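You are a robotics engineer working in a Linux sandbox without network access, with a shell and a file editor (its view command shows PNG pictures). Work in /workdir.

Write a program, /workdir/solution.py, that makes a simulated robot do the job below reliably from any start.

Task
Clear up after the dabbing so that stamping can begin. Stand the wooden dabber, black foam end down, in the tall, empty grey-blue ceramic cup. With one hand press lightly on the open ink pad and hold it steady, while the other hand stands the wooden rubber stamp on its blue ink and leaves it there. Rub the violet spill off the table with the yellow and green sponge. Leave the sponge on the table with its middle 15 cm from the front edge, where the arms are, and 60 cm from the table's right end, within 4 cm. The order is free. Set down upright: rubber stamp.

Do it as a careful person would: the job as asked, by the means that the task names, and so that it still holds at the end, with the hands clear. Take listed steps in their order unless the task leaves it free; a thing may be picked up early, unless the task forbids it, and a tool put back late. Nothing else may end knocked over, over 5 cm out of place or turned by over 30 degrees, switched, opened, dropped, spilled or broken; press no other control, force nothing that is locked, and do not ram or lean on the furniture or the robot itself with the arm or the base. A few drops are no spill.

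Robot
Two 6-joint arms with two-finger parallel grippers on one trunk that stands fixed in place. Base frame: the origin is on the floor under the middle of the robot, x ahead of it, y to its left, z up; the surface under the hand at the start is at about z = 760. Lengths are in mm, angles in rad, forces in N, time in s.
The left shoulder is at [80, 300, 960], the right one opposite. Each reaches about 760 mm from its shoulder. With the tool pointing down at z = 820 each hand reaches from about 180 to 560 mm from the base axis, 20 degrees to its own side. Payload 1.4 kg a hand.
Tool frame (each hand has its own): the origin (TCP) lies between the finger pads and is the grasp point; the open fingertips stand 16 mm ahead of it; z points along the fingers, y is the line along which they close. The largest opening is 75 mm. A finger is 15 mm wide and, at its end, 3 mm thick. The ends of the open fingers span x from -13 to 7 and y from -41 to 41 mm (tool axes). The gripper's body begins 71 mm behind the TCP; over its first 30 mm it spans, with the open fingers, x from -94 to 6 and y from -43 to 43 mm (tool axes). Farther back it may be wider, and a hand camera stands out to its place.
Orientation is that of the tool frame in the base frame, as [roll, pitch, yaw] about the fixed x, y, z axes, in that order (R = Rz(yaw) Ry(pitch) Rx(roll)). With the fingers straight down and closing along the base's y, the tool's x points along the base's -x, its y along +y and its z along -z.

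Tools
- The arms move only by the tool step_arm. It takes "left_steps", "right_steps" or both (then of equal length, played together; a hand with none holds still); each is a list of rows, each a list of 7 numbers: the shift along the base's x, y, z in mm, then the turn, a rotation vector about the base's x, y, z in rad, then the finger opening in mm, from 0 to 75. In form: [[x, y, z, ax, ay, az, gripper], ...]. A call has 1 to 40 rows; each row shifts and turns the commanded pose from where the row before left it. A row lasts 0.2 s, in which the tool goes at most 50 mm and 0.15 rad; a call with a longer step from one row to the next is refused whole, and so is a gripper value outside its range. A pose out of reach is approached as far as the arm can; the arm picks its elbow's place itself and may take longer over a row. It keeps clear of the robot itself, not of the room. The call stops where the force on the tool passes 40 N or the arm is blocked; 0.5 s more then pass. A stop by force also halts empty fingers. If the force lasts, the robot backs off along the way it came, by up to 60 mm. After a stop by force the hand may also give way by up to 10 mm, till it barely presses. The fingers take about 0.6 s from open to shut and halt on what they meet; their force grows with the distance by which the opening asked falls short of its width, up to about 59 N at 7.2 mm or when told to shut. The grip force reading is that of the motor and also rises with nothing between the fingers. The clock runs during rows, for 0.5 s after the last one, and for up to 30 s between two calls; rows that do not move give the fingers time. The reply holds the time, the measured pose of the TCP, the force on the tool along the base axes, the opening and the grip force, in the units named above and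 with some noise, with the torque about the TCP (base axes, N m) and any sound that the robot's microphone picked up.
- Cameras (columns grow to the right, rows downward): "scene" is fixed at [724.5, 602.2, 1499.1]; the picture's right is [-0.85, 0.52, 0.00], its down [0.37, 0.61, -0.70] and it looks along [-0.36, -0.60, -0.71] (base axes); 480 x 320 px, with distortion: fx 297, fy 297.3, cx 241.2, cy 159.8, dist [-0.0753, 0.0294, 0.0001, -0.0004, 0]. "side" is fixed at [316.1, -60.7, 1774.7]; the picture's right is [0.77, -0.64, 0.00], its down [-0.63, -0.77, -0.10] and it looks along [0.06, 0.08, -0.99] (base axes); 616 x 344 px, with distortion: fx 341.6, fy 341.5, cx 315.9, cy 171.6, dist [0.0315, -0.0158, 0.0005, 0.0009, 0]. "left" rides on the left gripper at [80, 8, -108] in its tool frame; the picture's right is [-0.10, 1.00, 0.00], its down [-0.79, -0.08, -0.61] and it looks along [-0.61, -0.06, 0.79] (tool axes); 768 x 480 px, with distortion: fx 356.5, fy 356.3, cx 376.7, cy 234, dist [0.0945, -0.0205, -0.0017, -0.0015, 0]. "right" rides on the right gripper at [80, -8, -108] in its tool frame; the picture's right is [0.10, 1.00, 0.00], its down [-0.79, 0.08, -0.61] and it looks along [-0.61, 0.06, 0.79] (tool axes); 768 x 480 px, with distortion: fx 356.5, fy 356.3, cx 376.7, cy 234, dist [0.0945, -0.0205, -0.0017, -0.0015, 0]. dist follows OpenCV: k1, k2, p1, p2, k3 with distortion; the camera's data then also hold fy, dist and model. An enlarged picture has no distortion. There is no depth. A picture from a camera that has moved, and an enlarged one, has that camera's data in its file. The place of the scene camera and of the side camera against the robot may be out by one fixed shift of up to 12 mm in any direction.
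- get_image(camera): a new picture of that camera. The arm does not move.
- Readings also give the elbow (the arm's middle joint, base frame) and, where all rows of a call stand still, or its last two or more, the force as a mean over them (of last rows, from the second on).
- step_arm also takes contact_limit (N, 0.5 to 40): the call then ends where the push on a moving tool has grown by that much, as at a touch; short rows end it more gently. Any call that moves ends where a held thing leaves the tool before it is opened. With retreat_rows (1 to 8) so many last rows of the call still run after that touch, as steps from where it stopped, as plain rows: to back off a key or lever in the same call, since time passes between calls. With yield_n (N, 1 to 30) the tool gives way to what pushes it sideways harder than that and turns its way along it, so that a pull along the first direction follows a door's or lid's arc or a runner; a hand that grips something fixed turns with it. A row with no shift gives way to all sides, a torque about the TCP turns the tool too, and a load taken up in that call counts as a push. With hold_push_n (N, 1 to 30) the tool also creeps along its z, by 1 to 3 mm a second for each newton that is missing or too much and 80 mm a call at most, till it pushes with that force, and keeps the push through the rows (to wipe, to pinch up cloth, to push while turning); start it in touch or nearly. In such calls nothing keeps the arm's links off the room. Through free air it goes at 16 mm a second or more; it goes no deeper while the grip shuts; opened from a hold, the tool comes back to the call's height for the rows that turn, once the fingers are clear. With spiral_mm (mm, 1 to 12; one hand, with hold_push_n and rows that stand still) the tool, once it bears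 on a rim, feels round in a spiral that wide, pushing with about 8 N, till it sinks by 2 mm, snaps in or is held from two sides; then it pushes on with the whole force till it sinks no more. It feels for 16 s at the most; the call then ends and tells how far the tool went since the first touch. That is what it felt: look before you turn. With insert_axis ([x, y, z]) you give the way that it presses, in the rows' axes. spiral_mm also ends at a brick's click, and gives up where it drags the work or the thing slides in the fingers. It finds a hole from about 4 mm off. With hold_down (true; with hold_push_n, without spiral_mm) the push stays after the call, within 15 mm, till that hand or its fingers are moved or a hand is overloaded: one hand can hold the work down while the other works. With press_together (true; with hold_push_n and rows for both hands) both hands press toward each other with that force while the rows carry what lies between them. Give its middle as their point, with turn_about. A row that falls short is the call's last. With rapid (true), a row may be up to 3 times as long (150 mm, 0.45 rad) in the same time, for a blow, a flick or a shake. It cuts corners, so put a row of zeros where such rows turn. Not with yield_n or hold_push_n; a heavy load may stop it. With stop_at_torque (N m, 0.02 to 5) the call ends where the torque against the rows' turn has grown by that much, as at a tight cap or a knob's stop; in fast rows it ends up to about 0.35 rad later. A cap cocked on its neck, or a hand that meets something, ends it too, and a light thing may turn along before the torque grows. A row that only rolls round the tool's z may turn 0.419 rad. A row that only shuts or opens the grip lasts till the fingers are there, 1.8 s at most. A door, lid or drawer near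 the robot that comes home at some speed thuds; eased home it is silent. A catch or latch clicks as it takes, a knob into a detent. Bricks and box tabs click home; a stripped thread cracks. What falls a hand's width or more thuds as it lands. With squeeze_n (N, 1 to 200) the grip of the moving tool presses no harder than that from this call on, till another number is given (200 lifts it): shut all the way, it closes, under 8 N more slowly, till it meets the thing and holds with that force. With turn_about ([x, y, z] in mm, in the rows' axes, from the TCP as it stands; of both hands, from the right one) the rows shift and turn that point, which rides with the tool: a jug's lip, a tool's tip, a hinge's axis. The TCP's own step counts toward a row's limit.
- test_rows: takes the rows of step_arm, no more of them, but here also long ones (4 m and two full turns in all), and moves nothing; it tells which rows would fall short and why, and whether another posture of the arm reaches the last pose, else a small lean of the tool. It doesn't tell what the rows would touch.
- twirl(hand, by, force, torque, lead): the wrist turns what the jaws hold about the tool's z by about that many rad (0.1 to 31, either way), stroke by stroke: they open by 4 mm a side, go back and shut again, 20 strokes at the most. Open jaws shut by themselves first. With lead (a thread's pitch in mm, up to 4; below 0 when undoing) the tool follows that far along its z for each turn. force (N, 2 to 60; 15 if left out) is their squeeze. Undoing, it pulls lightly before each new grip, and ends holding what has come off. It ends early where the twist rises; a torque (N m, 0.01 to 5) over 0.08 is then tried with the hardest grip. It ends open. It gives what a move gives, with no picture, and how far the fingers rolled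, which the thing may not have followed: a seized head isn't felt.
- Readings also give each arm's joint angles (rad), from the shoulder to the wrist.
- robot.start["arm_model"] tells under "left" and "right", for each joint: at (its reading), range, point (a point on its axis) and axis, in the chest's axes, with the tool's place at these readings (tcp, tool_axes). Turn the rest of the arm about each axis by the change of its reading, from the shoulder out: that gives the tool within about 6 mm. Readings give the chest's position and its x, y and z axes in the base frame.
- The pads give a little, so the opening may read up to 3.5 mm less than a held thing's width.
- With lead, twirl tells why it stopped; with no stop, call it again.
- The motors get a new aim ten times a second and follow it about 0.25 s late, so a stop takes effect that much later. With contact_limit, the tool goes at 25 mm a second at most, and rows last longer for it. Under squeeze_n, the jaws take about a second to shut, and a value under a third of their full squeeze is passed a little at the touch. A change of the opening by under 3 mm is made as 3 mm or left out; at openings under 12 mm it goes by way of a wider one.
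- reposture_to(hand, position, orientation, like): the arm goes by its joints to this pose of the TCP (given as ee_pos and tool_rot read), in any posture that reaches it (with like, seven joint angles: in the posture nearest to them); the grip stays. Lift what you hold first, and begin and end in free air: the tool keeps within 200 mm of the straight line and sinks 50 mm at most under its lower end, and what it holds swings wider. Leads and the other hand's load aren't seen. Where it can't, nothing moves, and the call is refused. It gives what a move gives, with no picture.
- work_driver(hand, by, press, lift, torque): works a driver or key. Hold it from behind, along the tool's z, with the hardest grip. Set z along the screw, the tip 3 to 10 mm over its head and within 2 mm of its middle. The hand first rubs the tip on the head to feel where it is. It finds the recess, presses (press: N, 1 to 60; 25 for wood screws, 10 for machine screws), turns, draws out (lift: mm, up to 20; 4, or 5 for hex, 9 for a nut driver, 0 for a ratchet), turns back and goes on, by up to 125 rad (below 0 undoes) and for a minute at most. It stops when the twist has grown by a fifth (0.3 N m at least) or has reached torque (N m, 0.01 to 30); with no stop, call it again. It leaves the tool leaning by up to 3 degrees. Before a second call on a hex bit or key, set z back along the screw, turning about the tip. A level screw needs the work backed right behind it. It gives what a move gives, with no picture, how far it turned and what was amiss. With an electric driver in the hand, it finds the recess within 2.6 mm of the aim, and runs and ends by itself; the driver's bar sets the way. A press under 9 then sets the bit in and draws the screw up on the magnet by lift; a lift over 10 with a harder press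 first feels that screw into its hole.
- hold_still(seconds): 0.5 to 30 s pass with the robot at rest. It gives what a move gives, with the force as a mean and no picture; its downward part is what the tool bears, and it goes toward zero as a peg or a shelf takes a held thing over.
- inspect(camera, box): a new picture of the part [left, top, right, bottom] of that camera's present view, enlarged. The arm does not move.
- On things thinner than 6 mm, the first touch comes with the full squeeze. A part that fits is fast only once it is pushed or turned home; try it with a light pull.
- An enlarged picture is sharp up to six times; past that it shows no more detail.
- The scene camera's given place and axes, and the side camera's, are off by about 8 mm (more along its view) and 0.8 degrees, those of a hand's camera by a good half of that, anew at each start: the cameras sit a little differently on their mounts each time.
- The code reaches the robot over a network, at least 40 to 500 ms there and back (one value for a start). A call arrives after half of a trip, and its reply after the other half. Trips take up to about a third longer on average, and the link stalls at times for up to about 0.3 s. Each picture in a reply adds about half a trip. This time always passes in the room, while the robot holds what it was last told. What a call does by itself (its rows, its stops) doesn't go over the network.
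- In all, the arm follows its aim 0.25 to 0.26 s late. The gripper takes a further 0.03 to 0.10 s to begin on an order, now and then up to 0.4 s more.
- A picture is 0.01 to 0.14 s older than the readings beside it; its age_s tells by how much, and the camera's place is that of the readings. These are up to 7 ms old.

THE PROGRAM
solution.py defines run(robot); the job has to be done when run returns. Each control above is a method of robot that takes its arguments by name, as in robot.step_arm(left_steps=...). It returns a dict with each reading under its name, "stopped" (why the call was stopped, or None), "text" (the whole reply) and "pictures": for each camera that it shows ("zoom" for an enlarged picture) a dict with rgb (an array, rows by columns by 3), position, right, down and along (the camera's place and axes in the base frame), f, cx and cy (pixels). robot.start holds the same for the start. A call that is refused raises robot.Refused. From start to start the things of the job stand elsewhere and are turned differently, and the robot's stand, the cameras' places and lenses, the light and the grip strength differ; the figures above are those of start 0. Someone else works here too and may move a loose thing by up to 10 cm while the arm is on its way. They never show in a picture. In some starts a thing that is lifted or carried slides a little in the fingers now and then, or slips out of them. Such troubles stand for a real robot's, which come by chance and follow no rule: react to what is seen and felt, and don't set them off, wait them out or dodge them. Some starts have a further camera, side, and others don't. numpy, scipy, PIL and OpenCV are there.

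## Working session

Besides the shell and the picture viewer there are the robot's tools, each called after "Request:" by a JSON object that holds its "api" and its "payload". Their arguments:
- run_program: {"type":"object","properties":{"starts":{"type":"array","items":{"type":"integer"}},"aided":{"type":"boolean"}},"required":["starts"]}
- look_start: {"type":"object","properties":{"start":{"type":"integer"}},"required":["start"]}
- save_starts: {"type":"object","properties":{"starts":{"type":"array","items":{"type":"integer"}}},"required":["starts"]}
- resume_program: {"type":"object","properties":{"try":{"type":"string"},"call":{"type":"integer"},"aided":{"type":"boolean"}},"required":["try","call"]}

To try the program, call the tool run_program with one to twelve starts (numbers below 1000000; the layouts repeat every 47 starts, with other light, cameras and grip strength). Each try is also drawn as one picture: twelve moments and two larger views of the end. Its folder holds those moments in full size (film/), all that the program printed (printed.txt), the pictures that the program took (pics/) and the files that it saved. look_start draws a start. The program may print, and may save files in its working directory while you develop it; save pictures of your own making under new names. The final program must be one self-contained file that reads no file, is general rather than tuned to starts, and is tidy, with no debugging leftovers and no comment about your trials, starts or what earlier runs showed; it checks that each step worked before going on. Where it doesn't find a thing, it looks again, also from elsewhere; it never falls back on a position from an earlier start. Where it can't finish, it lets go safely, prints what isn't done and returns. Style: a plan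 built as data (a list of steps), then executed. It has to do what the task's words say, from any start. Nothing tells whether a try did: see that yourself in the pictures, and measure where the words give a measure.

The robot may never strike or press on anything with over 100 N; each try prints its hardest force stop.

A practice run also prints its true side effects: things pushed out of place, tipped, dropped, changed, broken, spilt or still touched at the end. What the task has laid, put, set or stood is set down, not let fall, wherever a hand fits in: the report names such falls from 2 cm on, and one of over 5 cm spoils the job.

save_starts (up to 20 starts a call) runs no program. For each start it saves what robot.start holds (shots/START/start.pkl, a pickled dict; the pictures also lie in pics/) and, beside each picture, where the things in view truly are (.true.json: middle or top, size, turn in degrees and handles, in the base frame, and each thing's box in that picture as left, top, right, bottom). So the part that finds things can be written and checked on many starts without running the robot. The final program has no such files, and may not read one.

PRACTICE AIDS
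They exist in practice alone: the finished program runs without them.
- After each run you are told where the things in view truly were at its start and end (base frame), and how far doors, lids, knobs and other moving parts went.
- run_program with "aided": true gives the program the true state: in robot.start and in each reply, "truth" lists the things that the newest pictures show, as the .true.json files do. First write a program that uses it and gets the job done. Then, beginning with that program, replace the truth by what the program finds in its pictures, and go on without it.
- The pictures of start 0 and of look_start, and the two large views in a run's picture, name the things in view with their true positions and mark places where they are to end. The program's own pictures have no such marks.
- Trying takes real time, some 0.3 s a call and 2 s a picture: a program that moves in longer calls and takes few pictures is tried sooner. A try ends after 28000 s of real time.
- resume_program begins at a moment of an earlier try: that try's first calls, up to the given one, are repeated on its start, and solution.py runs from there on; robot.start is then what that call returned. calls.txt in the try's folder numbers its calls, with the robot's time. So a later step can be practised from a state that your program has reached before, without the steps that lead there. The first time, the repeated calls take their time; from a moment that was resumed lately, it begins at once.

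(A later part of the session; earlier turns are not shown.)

```bash
cd /workdir/dev; cat p4_rig.py p5_eyes.py
```

```text
from p3b_table import *


# ---------------------------------------------------------------- moving the arms

class Setback(Exception):
    """A move or a check did not go as planned."""


class Robot:
    """The robot's controls, with a refused call turned into a setback."""

    def __init__(self, robot):
        self.robot, self.start = robot, robot.start

    def __getattr__(self, name):
        def call(**arguments):
            try:
                return getattr(self.robot, name)(**arguments)
            except self.robot.Refused as refusal:
                raise Setback(f"{name} was refused: {refusal}") from refusal
        return call


class Arms:
    """The two arms: where they truly are, what they can reach without touching anything, and their moves."""

    def __init__(self, robot, belief):
        self.robot, self.belief, self.readings = robot, belief, robot.start
        self.opening = dict.fromkeys(SIDE, 75.0)
        self.held, self.dropped, self.pressing = {}, set(), set()
        self.front, self.blocked = None, {hand: [] for hand in SIDE}
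        self.chance = np.random.default_rng(0)

    def width(self, hand):
        return float(self.readings[hand + "_grip_width"])

    def reading(self, hand):
        return Pose(self.readings[hand + "_ee_pos"],
                    Rotation.from_euler("xyz", self.readings[hand + "_tool_rot"]).as_matrix())

    def tool(self, hand):
        return self.belief.as_true(hand, self.reading(hand))

    def joints(self, hand, tools):
        return joints_for(hand, tools) - self.belief.error[hand][6:]

    def balls(self, hand, tools=None, opening=None):
        """Balls that fill an arm as it stands, or in all of some poses."""
        tools = Pose.row([self.tool(hand)]) if tools is None else tools
        middles, radii = arm_balls(hand, self.joints(hand, tools), tools,
                                   self.width(hand) if opening is None else opening)
        return middles.reshape(-1, 3), np.tile(radii, len(tools))

    def standing(self, but=()):
        carried = [name for name, _ in self.held.values()]
        return {name: pose for name, pose in self.belief.things.items() if name not in (*but, *carried)}

    def clearance(self, hand, joints, tools, opening, touching=(), other=None, gone=()):
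        """How near an arm and its load come to anything but the things that fingers and load are to touch.

        To plan ahead, give the balls of the other arm and the things that will be gone by then.
        """
        middles, radii = arm_balls(hand, joints, tools, opening)
        gaps = [(middles[:, TIP_BALLS:, 2] - radii[TIP_BALLS:]).min(1) - TABLE_Z + 12,
                ball_gap(middles, radii, other or self.balls(OTHER[hand])) - 10]
        fixtures = [("stand", Pose(np.zeros(3)))] + [("clutter", self.front)] * (self.front is not None)
        gaps += [(distance_to(name, pose, middles[:, :-5]) - radii[:-5]).min(1) for name, pose in fixtures]
        body = slice(FINGER_BALLS, len(radii))
        if hand in self.held:
            name, grip = self.held[hand]
            load = tools(grip(shape_points(name)))
            gaps.append(0.5 * self.front.inverse()(load.mean(1))[:, 0])
            middles, radii = np.concatenate([middles, load], 1), np.append(radii, np.zeros(load.shape[1]))
        for name, pose in self.standing(gone).items():
            part = body if name in touching else slice(None)
            gap = (distance_to(name, pose, middles[:, part]) - radii[part]).min(1) + 8 * (name in touching)
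            gaps.append(gap * 30 / (30 + max(self.belief.doubt(name) - 5, 0)))
        return np.min(gaps, 0)

    def ease(self, hand, tools, opening, touching=(), other=None, gone=()):
        """For each tool pose: 1 if it is well in reach and clear of everything, down to 0 if it won't do."""
        joints = self.joints(hand, tools)
        ease = ramp(joint_slack(joints), 0.0, 0.3)
        for known in self.blocked[hand]:
            ease *= ramp(norm(joints - known, axis=1), 0.15, 0.6)
        for part in np.array_split(np.flatnonzero(ease), 1 + np.count_nonzero(ease) // 400):
            if len(part):
                gap = self.clearance(hand, joints[part], tools[part], opening, touching, other, gone)
                ease[part] = np.minimum(ease[part], ramp(gap, 3, 35))
        return ease

    def holds(self, hand):
        return self.width(hand) > 2.5 and self.readings[hand + "_grip_force"] > 2.0

    def send(self, hand, rows, **options):
        """Plays rows of shifts and turns; tells whether they ran through."""
        rows = [[*map(float, row), float(self.opening[hand])] for row in rows]
        for first in range(0, len(rows), 40):
            self.readings = self.robot.step_arm(**{hand + "_steps": rows[first:first + 40]}, **options)
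            stopped = self.readings["stopped"]
            if stopped and self.held:
                self.readings = self.robot.hold_still(seconds=0.8)
            self.check_grips()
            if stopped and "held thing left" not in stopped:
                raise Setback(f"the {hand} arm was stopped: {stopped}")
            if stopped:
                return False
        return True

    def check_grips(self):
        """Objects if a load is gone; a grip that has gone slack gets a moment to take hold again."""
        for hand in list(self.held):
            for _ in range(3):
                if not self.holds(hand):
                    self.readings = self.robot.hold_still(seconds=0.8)
            if not self.holds(hand):
                name, grip = self.held.pop(hand)
                self.dropped.add(name)
                self.belief.lose(name, self.tool(hand) * grip)
                raise Setback(f"the {name} slipped out of the fingers")

    def rows(self, hand, path, pace):
        """Rows that follow a row of poses at so many millimetres each."""
        path = self.belief.as_read(hand, path)
        effort = np.maximum(norm(np.diff(path.at, axis=0), axis=1),
                            300 * norm(spin_between(path.turn[:-1], path.turn[1:]), axis=1))
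        marks = np.append(0, np.cumsum(effort / pace + 1e-6))
        times = np.linspace(0, marks[-1], int(np.ceil(marks[-1])) + 1)
        places = np.column_stack([np.interp(times, marks, axis) for axis in path.at.T])
        turns = Slerp(marks, Rotation.from_matrix(path.turn))(times).as_matrix()
        return np.hstack([np.diff(places, axis=0), spin_between(turns[:-1], turns[1:])])

    def follow(self, hand, path, pace, **options):
        """Goes along a row of poses, and takes it up again after a false alarm of a lost load."""
        for _ in range(6):
            tool = self.tool(hand)
            if self.send(hand, self.rows(hand, Pose.row([tool, path]), pace), **options):
                return
            path = path[min(np.argmin(norm(path.at - self.tool(hand).at, axis=1)) + 1, len(path) - 1):]

    def arrive(self, hand, goal, within=2.0, pace=15):
        """Goes straight to a pose, and makes up for what the soft joints leave undone."""
        for _ in range(5):
            tool = self.tool(hand)
            if norm(goal.at - tool.at) < within and norm(spin_between(tool.turn, goal.turn)) < 0.015 * within:
                return
            self.follow(hand, Pose.row([goal]), pace)
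        if norm(goal.at - self.tool(hand).at) > within + 8:
            self.blocked[hand].append(self.joints(hand, Pose.row([goal]))[0])
            raise Setback(f"the {hand} hand does not get to its place")

    def line_up(self, hand, goal):
        """Centres the fingers on a pose, along the line on which they close."""
        for _ in range(6):
            tool = self.tool(hand)
            off = goal.inverse()(tool.at)[1]
            if abs(off) < 1.2:
                return
            self.follow(hand, Pose.row([tool.shifted(-off * goal.turn[:, 1])]), 10)

    def touch_down(self, hand, force, rows, way=-UP, **options):
        """Lets the tool sink till it bears on something."""
        self.send(hand, np.zeros((rows, 6)), hold_push_n=force, insert_axis=(way / norm(way)).tolist(), **options)

    def bear_on(self, hand, tool, force, rows, **options):
        """Lands the tool at a pose, and presses straight down there; the joints' play is taken up on the way."""
        way = sinking(hand, tool)
        self.arrive(hand, tool.shifted(24 * UP - 12 * way * FLAT), 2.5, 8)
        self.pressing.add(hand)
        self.touch_down(hand, force, rows, way, **options)

    def lift_off(self, hand):
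        """Takes the push back the way it was made, and lifts the tool."""
        self.pressing.discard(hand)
        tool = self.tool(hand)
        self.arrive(hand, tool.shifted(-30 * sinking(hand, tool)), 25, 6)
        self.arrive(hand, tool.shifted(40 * UP), 14, 10)

    def drag(self, hand, places, force):
        """Drags the tool, pressed down, from place to place; in the end takes the strain off the soft joints.

        A drag away from the arm would make the tool dig in, so it is eased up while it is strained that way.
        """
        soft = give(hand, self.tool(hand))
        digging = np.append(np.linalg.solve(soft[:2, :2], soft[2, :2]), 0)
        strain = np.zeros(3)

        def push(shift):
            path = np.linspace(strain, strain + shift, int(norm(shift) / 9) + 2)
            lift = (path @ digging * 20 / np.maximum(norm(path * FLAT, axis=1), 20)).clip(0)
            path[1:, 2] = lift[1:]
            before = self.reading(hand).at
            through = self.send(hand, np.pad(np.diff(path, axis=0), ((0, 0), (0, 3))))
            return through, (path[-1] - (self.reading(hand).at - before) * FLAT) * through

        for place in places:
            for share in (1.0, 0.85, 0.85):
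                shift = share * (place - self.tool(hand).at) * FLAT
                if norm(shift) < 9 or norm(strain + shift * 0.2) > 70:
                    break
                through, strain = push(shift)
                if not through or self.tool(hand).at[2] > place[2] + 9 + strain[2]:
                    self.touch_down(hand, force, 5, sinking(hand, self.tool(hand)))
        push(-strain)

    def rise(self, hand, by):
        self.arrive(hand, self.tool(hand).shifted(by * UP), 0.35 * by, by / 4)

    def detours(self, hand, ends):
        """Pairs of joint angles to pass near either end of a way: the arm raised or drawn back, then random ones."""
        raises = np.array([[0, -up - back, 1.3 * back, up - 0.3 * back, 0, 0]
                           for up, back in [(0, 0), (0.1, 0), (0.22, 0), (0.4, 0), (0.15, 0.4), (0.4, 0.5)]])
        vias = []
        for end in ends:
            drawn = Pose.row([end.shifted(0.4 * far * UP - far * end.turn[:, 2]) for far in (60, 140)])
            vias.append(np.vstack([self.joints(hand, Pose.row([end])) + raises, self.joints(hand, drawn)]))
        plain = np.array([(first, last) for first in vias[0] for last in vias[1]])
        yield plain
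        for _ in range(3):
            yield plain + self.chance.normal([0, -0.2, 0, 0, 0, 0], [0.25, 0.2, 0.35, 0.35, 0.25, 0.2], plain.shape)

    def route(self, hand, goal):
        """A way through the air that keeps high and clear of everything."""
        ends = Pose.row([self.tool(hand), goal])
        start, end = self.joints(hand, ends)
        blend = np.column_stack([np.interp(np.linspace(0, 1, 37), [0, 0.2, 0.8, 1], unit) for unit in np.eye(4)])
        best = (np.inf, None, -np.inf)
        for pairs in self.detours(hand, ends):
            for vias in pairs.clip(JOINT_LOW, JOINT_HIGH):
                joints = blend @ [start, *vias, end]
                tools = links_for(hand, joints + self.belief.error[hand][6:])[0]
                steps = np.diff(tools.at, axis=0, prepend=tools.at[:1])
                run, flat = np.cumsum(norm(steps, axis=1)), np.cumsum(norm(steps * FLAT, axis=1))
                high = tools(gripper_balls(0)[:, :3])[..., 2].min(1) - TABLE_Z
                want_high = np.minimum(high[0] + 0.8 * flat, high[-1] + 0.8 * (flat[-1] - flat)).clip(None, 125)
                cost = run[-1] + 8 * (want_high - high).max()
                if cost < best[0]:
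                    gap = self.clearance(hand, joints, tools, max(self.width(hand), self.opening[hand]))
                    want_gap = np.minimum(gap[0] + 0.3 * run, gap[-1] + 0.3 * (run[-1] - run)).clip(None, 40)
                    cost += 40 * (want_gap - gap).max()
                    if cost < best[0]:
                        best = (cost, tools, gap.min() - min(gap[0], gap[-1], 15))
            if best[2] > -2:
                break
        if best[2] < -9:
            raise Setback(f"no clear way for the {hand} arm")
        return best[1][1:]

    def travel(self, hand, goal, within=12.0):
        self.follow(hand, self.route(hand, goal), 24 if hand in self.held else 34)
        self.arrive(hand, goal, within)

    @staticmethod
    def rest(hand):
        return Pose([260, 330 * SIDE[hand], 970], aimed(0, 0))

    def park(self, hand):
        if norm(self.tool(hand).at - self.rest(hand).at) > 30:
            self.travel(hand, self.rest(hand), 25)

    def give_way(self, hand, other):
        """Swings a hand to its own side till it is well clear of where the other arm will be."""
        swung = nudged(hand, self.tool(hand), np.outer(rad(np.arange(0, 61, 6)) * SIDE[hand], np.eye(6)[0]))
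        tools = Pose.row([swung, swung.shifted(70 * UP)])
        ease = np.mean([self.ease(hand, tools, self.width(hand), other=(other[0], other[1] + more)) for more in (-60, 10, 50)], 0)
        best = np.argmax(ease - norm(tools.at - tools.at[0], axis=1) / 1500)
        if best:
            self.travel(hand, tools[best])

    def grip(self, hand, opening, rows=3, **options):
        """Moves the fingers evenly to an opening."""
        steps = [[0.0] * 6 + [float(width)] for width in np.linspace(self.width(hand), opening, rows + 1)[1:].clip(0, 75)]
        self.readings = self.robot.step_arm(**{hand + "_steps": steps}, **options)
        self.opening[hand] = opening
from p4_rig import *


# ---------------------------------------------------------------- looking

WORK_AREA = np.array([500.0, 0.0, TABLE_Z])
# Where the left hand goes to look over the table, the right one opposite: x, y, heading and tilt.
SCAN = [(300, 100, -40, 0), (450, 80, -20, 15), (450, 330, 0, 15), (280, 400, 30, 0)]
ALIKE = [{"dabber", "stamp"}, {"cup", "pad"}]


class Eyes:
    """The cameras: they keep the belief up to date."""

    def __init__(self, robot, belief, arms):
        self.robot, self.belief, self.arms = robot, belief, arms
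        pictures = robot.start["pictures"]
        self.fixed = [camera for camera in ("scene", "side") if camera in pictures]
        self.mount = {hand: measure_mount(View(hand, pictures[hand]), arms.reading(hand), arms.width(hand))
                      for hand in SIDE}
        self.looked_from = {hand: arms.reading(hand) for hand in SIDE}

    def prepared(self, view):
        """Corrects a view's camera, and marks what the arms cover."""
        self.belief.correct(view)
        for hand in SIDE:
            if hand != view.camera:
                for middle, radius in zip(*self.arms.balls(hand)):
                    if (middle - view.eye.at) @ view.eye.turn[:, 2] > 50:
                        cv2.circle(view.open, np.round(view.project(middle)).astype(int).tolist(),
                                   int((radius + 4) * view.scale(middle)), 0.0, -1)
        return view

    def view(self, camera):
        view = View(camera, self.robot.get_image(camera=camera)["pictures"][camera])
        if camera in SIDE:
            tool, before = self.arms.reading(camera), self.looked_from[camera]
            self.belief.moved(camera, min(1.5, 0.05 + norm(tool.at - before.at) / 300
                                          + norm(spin_between(tool.turn, before.turn)) / 0.8))
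            self.looked_from[camera] = tool
            view.eye, view.carrier, view.mount = tool * self.mount[camera], tool, self.mount[camera]
            hide(view, finger_parts(self.arms.width(camera)), tool)
            view.open[int(0.7 * view.size[1]):] = 0
        return self.prepared(view)

    def zoom(self, whole, point):
        half = max(110 * whole.scale(point), 20)
        middle = np.clip(whole.project(point), half, whole.size - half)
        reply = self.robot.inspect(camera=whole.camera, box=[int(b) for b in (*(middle - half), *(middle + half))])
        return self.prepared(View(whole.camera, reply["pictures"]["zoom"], whole.white))

    def sight(self, view, name):
        """Looks for a thing at its expected place, leaving out where others cover it or blend with it."""
        whole, away = view.open.copy(), norm(self.belief.middle(name) - view.eye.at)
        for other, pose in self.arms.standing([name, *self.belief.lost]).items():
            offset = self.belief.middle(other) - view.eye.at
            covers = other != "pad" and norm(offset) < away
            if offset @ view.eye.turn[:, 2] > 60 and (covers or {name, other} in ALIKE):
                hide(view, SHAPES[other], pose, 2)
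        seen = self.belief.sight(view, name)
        view.open = whole
        return seen

    def support(self, point):
        """How high the pad, if it lies there, holds up a thing."""
        x, y, _ = self.belief.things["pad"].inverse()(point)
        return INK[2] if abs(x) < 55 and -72 < y < 0 else 0.0

    def search(self, view, name, around, radius, rests, enlarge=False):
        """Searches a view for a thing whose place is not known; tells how well it was seen."""
        for overlap, pose in candidates(view, name, around, radius, rests, 3):
            if overlap < 0.3:
                break
            middle = pose(MIDDLE[name])
            if name not in ("pad", "cup") and "pad" in self.belief.things:
                lifted = (view.eye.at - middle) * INK[2] / (view.eye.at - middle)[2]
                pose = pose.shifted(lifted * (self.support(middle + lifted) > 0))
            closer = self.zoom(view, middle) if enlarge else view
            covariance, things = self.belief.covariance.copy(), dict(self.belief.things)
            self.belief.put(name, pose, 25)
            seen = self.sight(closer, name)
            if seen:
                return seen
            self.belief.covariance = covariance
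            self.belief.things.clear()
            self.belief.things.update(things)
        return 0.0

    def scan(self):
        """Views of the whole table from the free hands, taken one by one as they are asked for."""
        for hand in [hand for hand in SIDE if hand not in self.arms.held]:
            for x, y, heading, tilt in SCAN:
                self.arms.travel(hand, Pose([x, y * SIDE[hand], 970], aimed(rad(heading) * SIDE[hand], rad(tilt))), 25)
                yield self.look(hand)[0]
            self.arms.park(hand)

    def survey(self, names, scan=True):
        """Finds things with the fixed cameras, else with those of the hands; gives those that were not found."""
        missing = list(names)
        for whole in chain(map(self.view, self.fixed), self.scan() if scan else ()):
            fixed = whole.camera in self.fixed
            for name in names if fixed else list(missing):
                known = name in self.belief.things
                found = known and name not in self.belief.lost and self.sight(whole, name)
                if not found and name in missing:
                    found = self.search(whole, name, WORK_AREA, 560, RESTS[name][:None if known else 1], fixed)
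                if found and name in missing:
                    missing.remove(name)
                self.belief.correct(whole)
            if not missing and whole.camera not in self.fixed[:-1]:
                break
        return missing

    def check_load(self, view):
        """Measures how a thing sits in the fingers, and marks what it covers."""
        hand = view.camera
        name, grip = self.arms.held[hand]
        parts, tool = SHAPES[name], self.arms.tool(hand)
        pose = tool * grip
        effect = np.kron(np.eye(2), tool.turn)
        effect[:3, 3:] = np.cross(tool.turn.T, pose(MIDDLE[name]) - tool.at).T
        loose = effect @ np.diag([3, 1, 3, 0.04, 0.2, 0.04]) ** 2 @ effect.T + np.diag([0.5, 0.5, 4] + [0.01] * 3) ** 2
        along = np.append(pose(MIDDLE[name]) - view.eye.at, np.zeros(3)) * 0.05
        apparent = loose + np.outer(along, along)
        fits = []
        for swing in (0, -0.25, 0.25):
            start = pose.swung(tool.turn[:, 1] * swing, tool.at)
            change, _, fit = fit_outline(view, parts, start, apparent, reaches=(24, 16, 10, 6, 4, 3, 3))
            change = loose @ np.linalg.solve(apparent, change)
            fits.append((agreement(view, parts, fit)[0] - 0.1 * abs(swing),
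                         start.swung(change[3:], start(MIDDLE[name])).shifted(change[:3])))
        score, pose = max(fits, key=lambda item: item[0])
        self.last_load = score, pose
        if score > np.clip(agreement(view, parts, tool * grip)[0] + 0.15, 0.6, 0.8):
            self.arms.held[hand] = name, tool.inverse() * pose
        hide(view, parts, tool * self.arms.held[hand][1])

    def look(self, hand, name=None):
        """Takes in all that a hand's camera shows; gives the view and how well it shows the named thing."""
        view, seen = self.view(hand), 0.0
        if hand in self.arms.held:
            self.check_load(view)
        for other, pose in self.arms.standing([name, *self.belief.lost]).items():
            offset = self.belief.middle(other) - view.eye.at
            if norm(offset) < 520 and offset @ view.eye.turn[:, 2] > 80 and agreement(view, SHAPES[other], pose)[1] > 0.6:
                self.sight(view, other)
        if name:
            around = on_table(self.belief.middle(name)).at
            seen = (self.sight(view, name) or self.search(view, name, around, 145, RESTS[name][:1])
                    or self.search(view, name, around, 145, RESTS[name][1:]))
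        return view, seen

    def unmoved(self, hand, name):
        """Looks once more with a hand's camera, else with the fixed ones: is a thing still where it was?"""
        before, views = self.belief.middle(name), []
        for view in chain([self.look(hand)[0]], map(self.view, self.fixed)):
            if self.sight(view, name):
                break
            views.append(view)
        else:
            for view in reversed(views):
                if self.search(view, name, on_table(before).at, 145, RESTS[name], view.camera != hand):
                    break
        return norm(self.belief.middle(name) - before) < 15

    def lookout(self, hand, points, near=None, avoid=(), but=(), steep=0.6):
        """A pose from which a hand's camera sees some points well, if possible close to another pose."""
        middle, mount = points.mean(0), self.mount[hand]
        toward = bearing(middle - arm_base(hand))
        turns = [aimed(toward + rad(heading), rad(tilt)) for heading in range(-60, 61, 20) for tilt in range(-10, 61, 12)]
        if near is not None:
            turns += [near.turn @ spin([0, rad(less), 0]) for less in (0, 10, 20, 30)]
        sights = np.array([away * spin([-rad(side), 0, 0]) @ spin([0, -rad(up), 0]) @ UP for away in (170, 215, 265, 320)
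                           for side in (-20, 0, 20) for up in (13, 20, 26)])
        turns = np.array(turns)[:, None]
        tools = Pose.row([Pose(middle - (turns @ (sights + mount.at)[..., None])[..., 0], turns)])
        local = tools.inverse()(points) - mount.at
        up, side = np.arctan2(-local[..., 0], local[..., 2]), np.arctan2(local[..., 1], local[..., 2])
        shown = ramp(up, rad(3), rad(8)) * ramp(up, rad(40), rad(30)) * ramp(np.abs(side), rad(42), rad(34))
        low = tools.at[:, 2] < TABLE_Z + 70
        ease = np.where((shown.mean(1) > 0.4) & ~low, 1.0, 0.0)
        ease[ease > 0] = self.arms.ease(hand, tools[ease > 0], self.arms.opening[hand])
        if not ease.any():
            raise Setback(f"the {hand} hand cannot get a view")
        tools, shown, ease = tools[ease > 0], shown[ease > 0], ease[ease > 0]
        eyes = tools(mount.at)
        rays = points[None, :, None] + (eyes[:, None, None] - points[None, :, None]) * np.linspace(0.05, 0.7, 9)[:, None]
        gaps = [distance_to(name, pose, rays) for name, pose in self.arms.standing(but).items()]
        if hand in self.arms.held:
            name, grip = self.arms.held[hand]
            gaps.append(distance_to(name, grip, (rays - tools.at[:, None, None]) @ tools.turn[:, None]))
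        gaps.append(ball_gap(rays.reshape(-1, 1, 3), np.zeros(1), self.arms.balls(OTHER[hand])).reshape(rays.shape[:3]))
        shown = shown * ramp(np.min(gaps, (0, 3)), 2, 12)
        for name, pose in self.arms.standing([*but, "pad"]).items():
            shown *= 0.7 + 0.3 * ramp(distance_to(name, pose, 2 * points[:, None] - rays).min(2), 2, 12)
        away = norm(eyes - middle, axis=1)
        score = 3 * shown.mean(1) + 1.5 * ease - away / 400 + 1.5 * ramp((eyes[:, 2] - middle[2]) / away, steep - 0.4, steep)
        if near is not None:
            score -= 0.7 * norm(spin_between(tools.turn, near.turn), axis=1) + norm(tools.at - near.at, axis=1) / 300
        for pose in avoid:
            score -= ramp(norm(eyes - pose(mount.at), axis=1), 160, 40)
        return tools[int(np.argmax(score))]

    def locate(self, hand, name, near=None):
        """Brings a hand's camera to a thing and measures its place, from several sides if need be."""
        tried = []
        for attempt in range(4):
            before = self.belief.middle(name)
            points = self.belief.things[name](shape_points(name, 12))
            tried.append(self.lookout(hand, points, None if attempt > 1 else near, tried, [name]))
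            self.arms.travel(hand, tried[-1])
            seen = self.look(hand, name)[1]
            shift = self.belief.middle(name) - before
            if seen and norm(shift) > 45:
                tried, near = [], None if near is None else near.shifted(shift)
            elif seen > 0.4:
                return
            elif attempt > 0:
                self.arms.park(hand)
                self.survey([name], scan=attempt > 1)
        raise Setback(f"the {name} is not seen")

    def find(self, name):
        """Makes sure that a thing's place is known."""
        if name in self.belief.lost and self.survey([name], scan=False):
            place = self.belief.middle(name)
            self.locate(min(SIDE, key=lambda hand: norm(place - arm_base(hand))), name)
```

```bash
cd /workdir/dev; cat p6_handle.py
```

```text
from p5_eyes import *


# ---------------------------------------------------------------- taking and setting down

def grasps_at(heights, headings, tilts, liked, leans=(0,)):
    """Tool poses on a thing's upright axis, and how much each is disliked; a lean lowers one finger."""
    height, *angles = (x.ravel() for x in np.meshgrid(heights, headings, tilts, leans))
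    heading, tilt, lean = rad(angles)
    turns = aimed(heading, tilt) @ spin(np.outer(lean, [1, 0, 0]))
    useful = (height == heights[0]) | (np.abs(np.sin(heading)) < 0.1)
    return (Pose(np.outer(height + 19 * np.abs(lean), UP) + turns @ [3.0, 0, 0], turns)[useful],
            (0.25 * np.abs(tilt - rad(liked)) + 2 * np.abs(lean) + 0.2 * (height != heights[0]))[useful])


GRASPS = {"dabber": grasps_at((90, 66, 44), range(0, 360, 10), range(-140, 141, 10), 35),
          "stamp": grasps_at((61,), range(0, 360, 10), range(-130, 131, 7), 30),
          "sponge": grasps_at((24,), (0, 180), range(-45, 46, 5), 15, range(-16, 17, 4))}
# Finger openings to take a thing, to hold it and to leave it, and the least and most at which it is held.
GRIPS = {"dabber": (46, 0, 30, 3, 13), "stamp": (66, 0, 60, 22, 35), "sponge": (75, 24, 75, 17, 40)}
SQUEEZE = 35
FINGERTIP = np.array([[-5.0, 0, 15.5], [7.0, 0, 15.5]])


def backed_off(tools, share=1.0):
    """The poses from which the fingers go round a thing."""
    return tools.shifted(share * (22 * UP - 40 * tools.turn[..., 2]))


def seated(name, grasps):
    """The grasps once a thing has settled in the fingers: the sponge turns its flat sides to them."""
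    if name != "sponge":
        return grasps
    across = grasps.turn[..., 1]
    return Pose(grasps.at, spin(np.cross(across, np.sign(across[..., 1:2]) * [0, 1, 0])) @ grasps.turn)


def tip_height(tools):
    """How far the fingertips are above the table."""
    return tools(FINGERTIP)[..., 2].min(-1) - TABLE_Z


def pairs(poses, grasps):
    return Pose.row([Pose(poses.at[:, None], poses.turn[:, None]) * grasps])


# Where a thing is to go. poses() gives the poses that will do; the support is looked at first; the thing comes
# down from rise above; other holds the balls of the other arm, if that is yet to move.
Target = namedtuple("Target", "poses support rise other", defaults=(None, 40, None))


class Handler:
    """Takes things and sets them down."""

    def __init__(self, belief, arms, eyes):
        self.belief, self.arms, self.eyes = belief, arms, eyes
        self.blot = np.zeros((0, 3))
        self.last_hand = "right"

    def over_rim(self, tools):
        """How much higher the tool must stay for the opened fingers to clear the cup's rim."""
        balls = gripper_balls(GRIPS["dabber"][2])[:FINGER_BALLS]
        middles = self.belief.things["cup"].inverse()(tools(balls[:, :3]))
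        near = np.abs(norm(middles[..., :2], axis=-1) - 32.5) < balls[:, 3] + 6
        return np.where(near, CUP_RIM + 2 + balls[:, 3] - middles[..., 2], 0).max(-1).clip(0)

    def ease(self, hand, name, poses, grasps, support=None, rise=40, other=None):
        """A table of how easily a thing at each pose is taken or left with each grasp."""
        tools = pairs(poses, grasps)
        ease = np.where(np.abs(tools.turn[:, 2, 1]) < 0.3, 1.0, 0.0)
        if support == "cup":
            ease *= ramp(self.over_rim(tools), 15, 0)
        opening = GRIPS[name][2 if support else 0]
        for stage in (tools, tools.shifted(rise * UP), backed_off(tools)):
            if ease.any():
                there = self.arms.ease(hand, stage[ease > 0], opening, (name, support), other)
                ease[ease > 0] = np.minimum(ease[ease > 0], there)
        return ease.reshape(len(poses), len(grasps))

    def face(self, name):
        """How a thing is to rest: upright, but the sponge as it lies."""
        return RESTS[name][int(name == "sponge" and self.belief.things[name].turn[2, 2] < 0)][0]

    def grasps(self, name, pose):
        """The grasps for a thing that rests in that pose, raised till the fingertips are above the table."""
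        tools = pose * self.face(name) * GRASPS[name][0]
        return pose.inverse() * tools.shifted(np.outer((1 - tip_height(tools)).clip(0, 20), UP))

    def takings(self, hand, name):
        """The grasps for a thing where it is, and how easy and how disliked each of them is."""
        pose = self.belief.things[name]
        grasps = self.grasps(name, pose)
        dislike = GRASPS[name][1] + np.abs((pose * grasps).turn[:, 2, 1])
        return grasps, self.ease(hand, name, Pose.row([pose]), grasps)[0], dislike

    def choose(self, hands, name, leave):
        """The best way to move a thing, with leave(hand, grasps) to rate the other end: (ease, hand, grasp)."""
        choices = []
        for hand in hands:
            grasps, take, dislike = self.takings(hand, name)
            other = np.zeros(len(take))
            if take.any():
                other[take > 0] = leave(hand, seated(name, grasps[take > 0])).max(0)
            ease = np.minimum(take, other)
            score = np.where(ease > 0, ease + 0.15 * (take + other) - dislike, -9)
            choices.append((score.max(), ease[np.argmax(score)], hand, grasps[np.argmax(score)]))
        return max(choices, key=lambda choice: choice[0])[1:]

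    def leaving(self, name, target):
        return lambda hand, grasps: self.ease(hand, name, target.poses(), grasps, target.support, target.rise, target.other)

    def lies(self, name):
        return abs(self.belief.things[name].turn[2, 2]) < 0.7

    def free_spots(self, name, lying=False):
        """Poses for a thing on the bare table near the front edge: upright, or lying as it does now."""
        places = patch(self.arms.front, np.arange(75, 260, 45), np.arange(-300, 301, 60)).reshape(-1, 3)
        room = np.min([distance_to(other, pose, places + 8 * UP) for other, pose in self.arms.standing([name]).items()], 0)
        if len(self.blot):
            room = np.minimum(room, norm(places[:, None] - self.blot, axis=2).min(1))
        places = places[room > min(70, room.max() - 1)]
        places = places[np.argsort(norm(places - (self.belief.middle(name) + WORK_AREA) / 2, axis=1))[:10]]
        rest = resting(name, self.belief.things[name].turn) if lying else self.face(name)
        return Pose.row([all_round(place, 45) for place in places]) * rest

    def stopover(self, name, leave, first_hands, hands, lying=False):
        """The best place to put a thing so that it can be taken anew: (ease, target)."""
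        spots = self.free_spots(name, lying)
        anew = self.grasps(name, spots[0])

        def reach(hand, grasps, ease):
            good = np.argsort(-ease)[:np.count_nonzero(ease > 0.5 * ease.max())]
            good = good[::1 + len(good) // 60]
            return np.minimum(self.ease(hand, name, spots, seated(name, grasps[good])), ease[good]).max(1, initial=0)

        even = anew[np.abs((spots[0] * anew).turn[:, 2, 1]) < 0.1]
        there = np.max([reach(hand, *self.takings(hand, name)[:2]) for hand in first_hands], 0)
        onward = np.max([reach(hand, even, leave(hand, even).max(0)) for hand in hands], 0)
        best = np.argmax(np.minimum(there, onward) + 0.1 * (there + onward))
        return min(there[best], onward[best]), Target(lambda: spots[[best]])

    def rearrange(self, name, leave, hands, ease=0.0):
        """Puts a thing down anew if that brings it within better reach; one that lies may have to be turned first."""
        better, spot = self.stopover(name, leave, SIDE, hands)
        if better <= ease + 0.1 and self.lies(name):
            upright = self.free_spots(name)[::3]
            better, spot = self.stopover(name, self.leaving(name, Target(lambda: upright)), SIDE, SIDE, lying=True)
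        if better > ease + 0.1:
            self.arms.park(self.bring(name, spot, list(SIDE), stopovers=0))
        return better > ease + 0.1

    def take(self, hand, name, grasp):
        """Takes a thing that the hand has just looked at and lifts it; tells whether it was still there."""
        arms, things = self.arms, self.belief.things
        _, shut, _, thinnest, thickest = GRIPS[name]
        before = self.belief.middle(name)
        arms.travel(hand, backed_off(things[name] * grasp), 6.0)
        if not self.eyes.look(hand, name)[1] or norm(self.belief.middle(name) - before) > 15:
            return False
        arms.arrive(hand, backed_off(things[name] * grasp, 0.65), 4.0, 10)
        self.eyes.look(hand)
        arms.line_up(hand, things[name] * grasp)
        arms.arrive(hand, things[name] * grasp, 2.5, 8)
        if tip_height(things[name] * grasp) < 2:
            arms.touch_down(hand, 1.0, 3)
        arms.grip(hand, shut, 5, squeeze_n=SQUEEZE)
        if not (arms.holds(hand) and thinnest < arms.width(hand) < thickest):
            arms.grip(hand, GRIPS[name][0])
            arms.arrive(hand, backed_off(arms.tool(hand)), 12, 10)
            self.belief.put(name, things[name], 30)
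            return False
        grip = seated(name, things[name].inverse() * arms.tool(hand)).inverse()
        arms.held[hand], self.last_hand = (name, grip.shifted([0, -grip(grasp.at)[1], 0])), hand
        arms.dropped.discard(name)
        arms.rise(hand, 40)
        return True

    def pick(self, name, leave, hands, stopovers=3):
        """Gets a thing into one of the hands with a grasp that leave() rates well; gives the hand."""
        for hand, (held, grip) in list(self.arms.held.items()):
            if held == name and hand in hands and leave(hand, Pose.row([grip.inverse()])).max() > 0:
                return hand
            self.put_aside(hand)
            self.arms.park(hand)
        self.eyes.find(name)
        looked = None
        for _ in range(9):
            ease, hand, grasp = self.choose(hands, name, leave)
            if looked in hands and hand != looked:
                ease, hand, grasp = max((ease - 0.2, hand, grasp), self.choose([looked], name, leave), key=lambda x: x[0])
            if ease < 0.2 and stopovers and self.rearrange(name, leave, hands, ease):
                looked, stopovers = None, stopovers - 1
                continue
            if ease <= 0:
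                raise Setback(f"the {name} is out of reach")
            if hand != looked:
                if OTHER[hand] in hands:
                    self.arms.park(OTHER[hand])
                self.arms.opening[hand] = GRIPS[name][0]
                self.eyes.locate(hand, name, self.belief.things[name] * grasp)
                looked = hand
            elif self.take(hand, name, grasp):
                return hand
            else:
                self.eyes.locate(hand, name, self.belief.things[name] * grasp)
        raise Setback(f"the {name} could not be taken")

    def landing(self, hand, target):
        """The best tool pose to leave the thing, as it is held, at a target: (ease, pose)."""
        name, grip = self.arms.held[hand]
        poses = target.poses()
        ease = self.leaving(name, target)(hand, Pose.row([grip.inverse()]))[:, 0]
        turn = norm(spin_between((poses * grip.inverse()).turn, self.arms.tool(hand).turn), axis=1)
        best = np.argmax(np.where(ease > 0, ease - 0.1 * turn, -9))
        return ease[best], poses[best] * grip.inverse()

    def hover(self, hand, target):
        """Carries the held thing to just above its target, and makes sure that the support is still there."""
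        arms = self.arms
        for _ in range(3):
            if target.support:
                self.eyes.locate(hand, target.support, self.landing(hand, target)[1].shifted(target.rise * UP))
            else:
                self.eyes.look(hand)
            ease, tool = self.landing(hand, target)
            if ease <= 0:
                raise Setback(f"the {arms.held[hand][0]} cannot be brought to its place as it is held")
            arms.travel(hand, tool.shifted(target.rise * UP), 6.0)
            if not target.support:
                self.eyes.look(hand)
            if not target.support or self.eyes.unmoved(hand, target.support):
                return
        raise Setback(f"the {target.support} is not where it was seen")

    def set_down(self, hand, target, guard=lambda: None):
        """Stands the held thing at its target, unless guard() objects, opens the fingers and backs off."""
        arms = self.arms
        self.hover(hand, target)
        name, grip = arms.held[hand]
        tools, now = target.poses() * grip.inverse(), arms.tool(hand)
        tool = tools[np.argmin(norm(tools.at - now.at, axis=1) + 100 * norm(spin_between(tools.turn, now.turn), axis=1))]
        arms.arrive(hand, tool.shifted(target.rise * UP), 3.0)
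        arms.arrive(hand, tool.shifted(14 * UP), 3.0, 10)
        guard()
        arms.touch_down(hand, 2.2, 13)
        if arms.tool(hand).at[2] > tool.at[2] + 20:
            raise Setback(f"the {name} does not get down to its place")
        if target.support == "cup":
            self.belief.put("cup", self.belief.things["cup"], 5)
        self.release(hand, tool)

    def release(self, hand, tool):
        """Opens the fingers, with the tool taken to be at that pose, and lifts them off."""
        name, grip = self.arms.held.pop(hand)
        self.belief.put(name, tool * grip, 6)
        self.arms.grip(hand, GRIPS[name][2], 4)
        self.arms.rise(hand, 40)

    def bring(self, name, target, hands, stopovers=3):
        """Brings a thing to its target; gives the hand that did it."""
        hand = self.pick(name, self.leaving(name, target), hands, stopovers)
        self.set_down(hand, target)
        return hand

    def put_aside(self, hand):
        """Stands the held thing on a free spot of the table."""
        spots = self.free_spots(self.arms.held[hand][0])
        self.set_down(hand, Target(lambda: spots))
```

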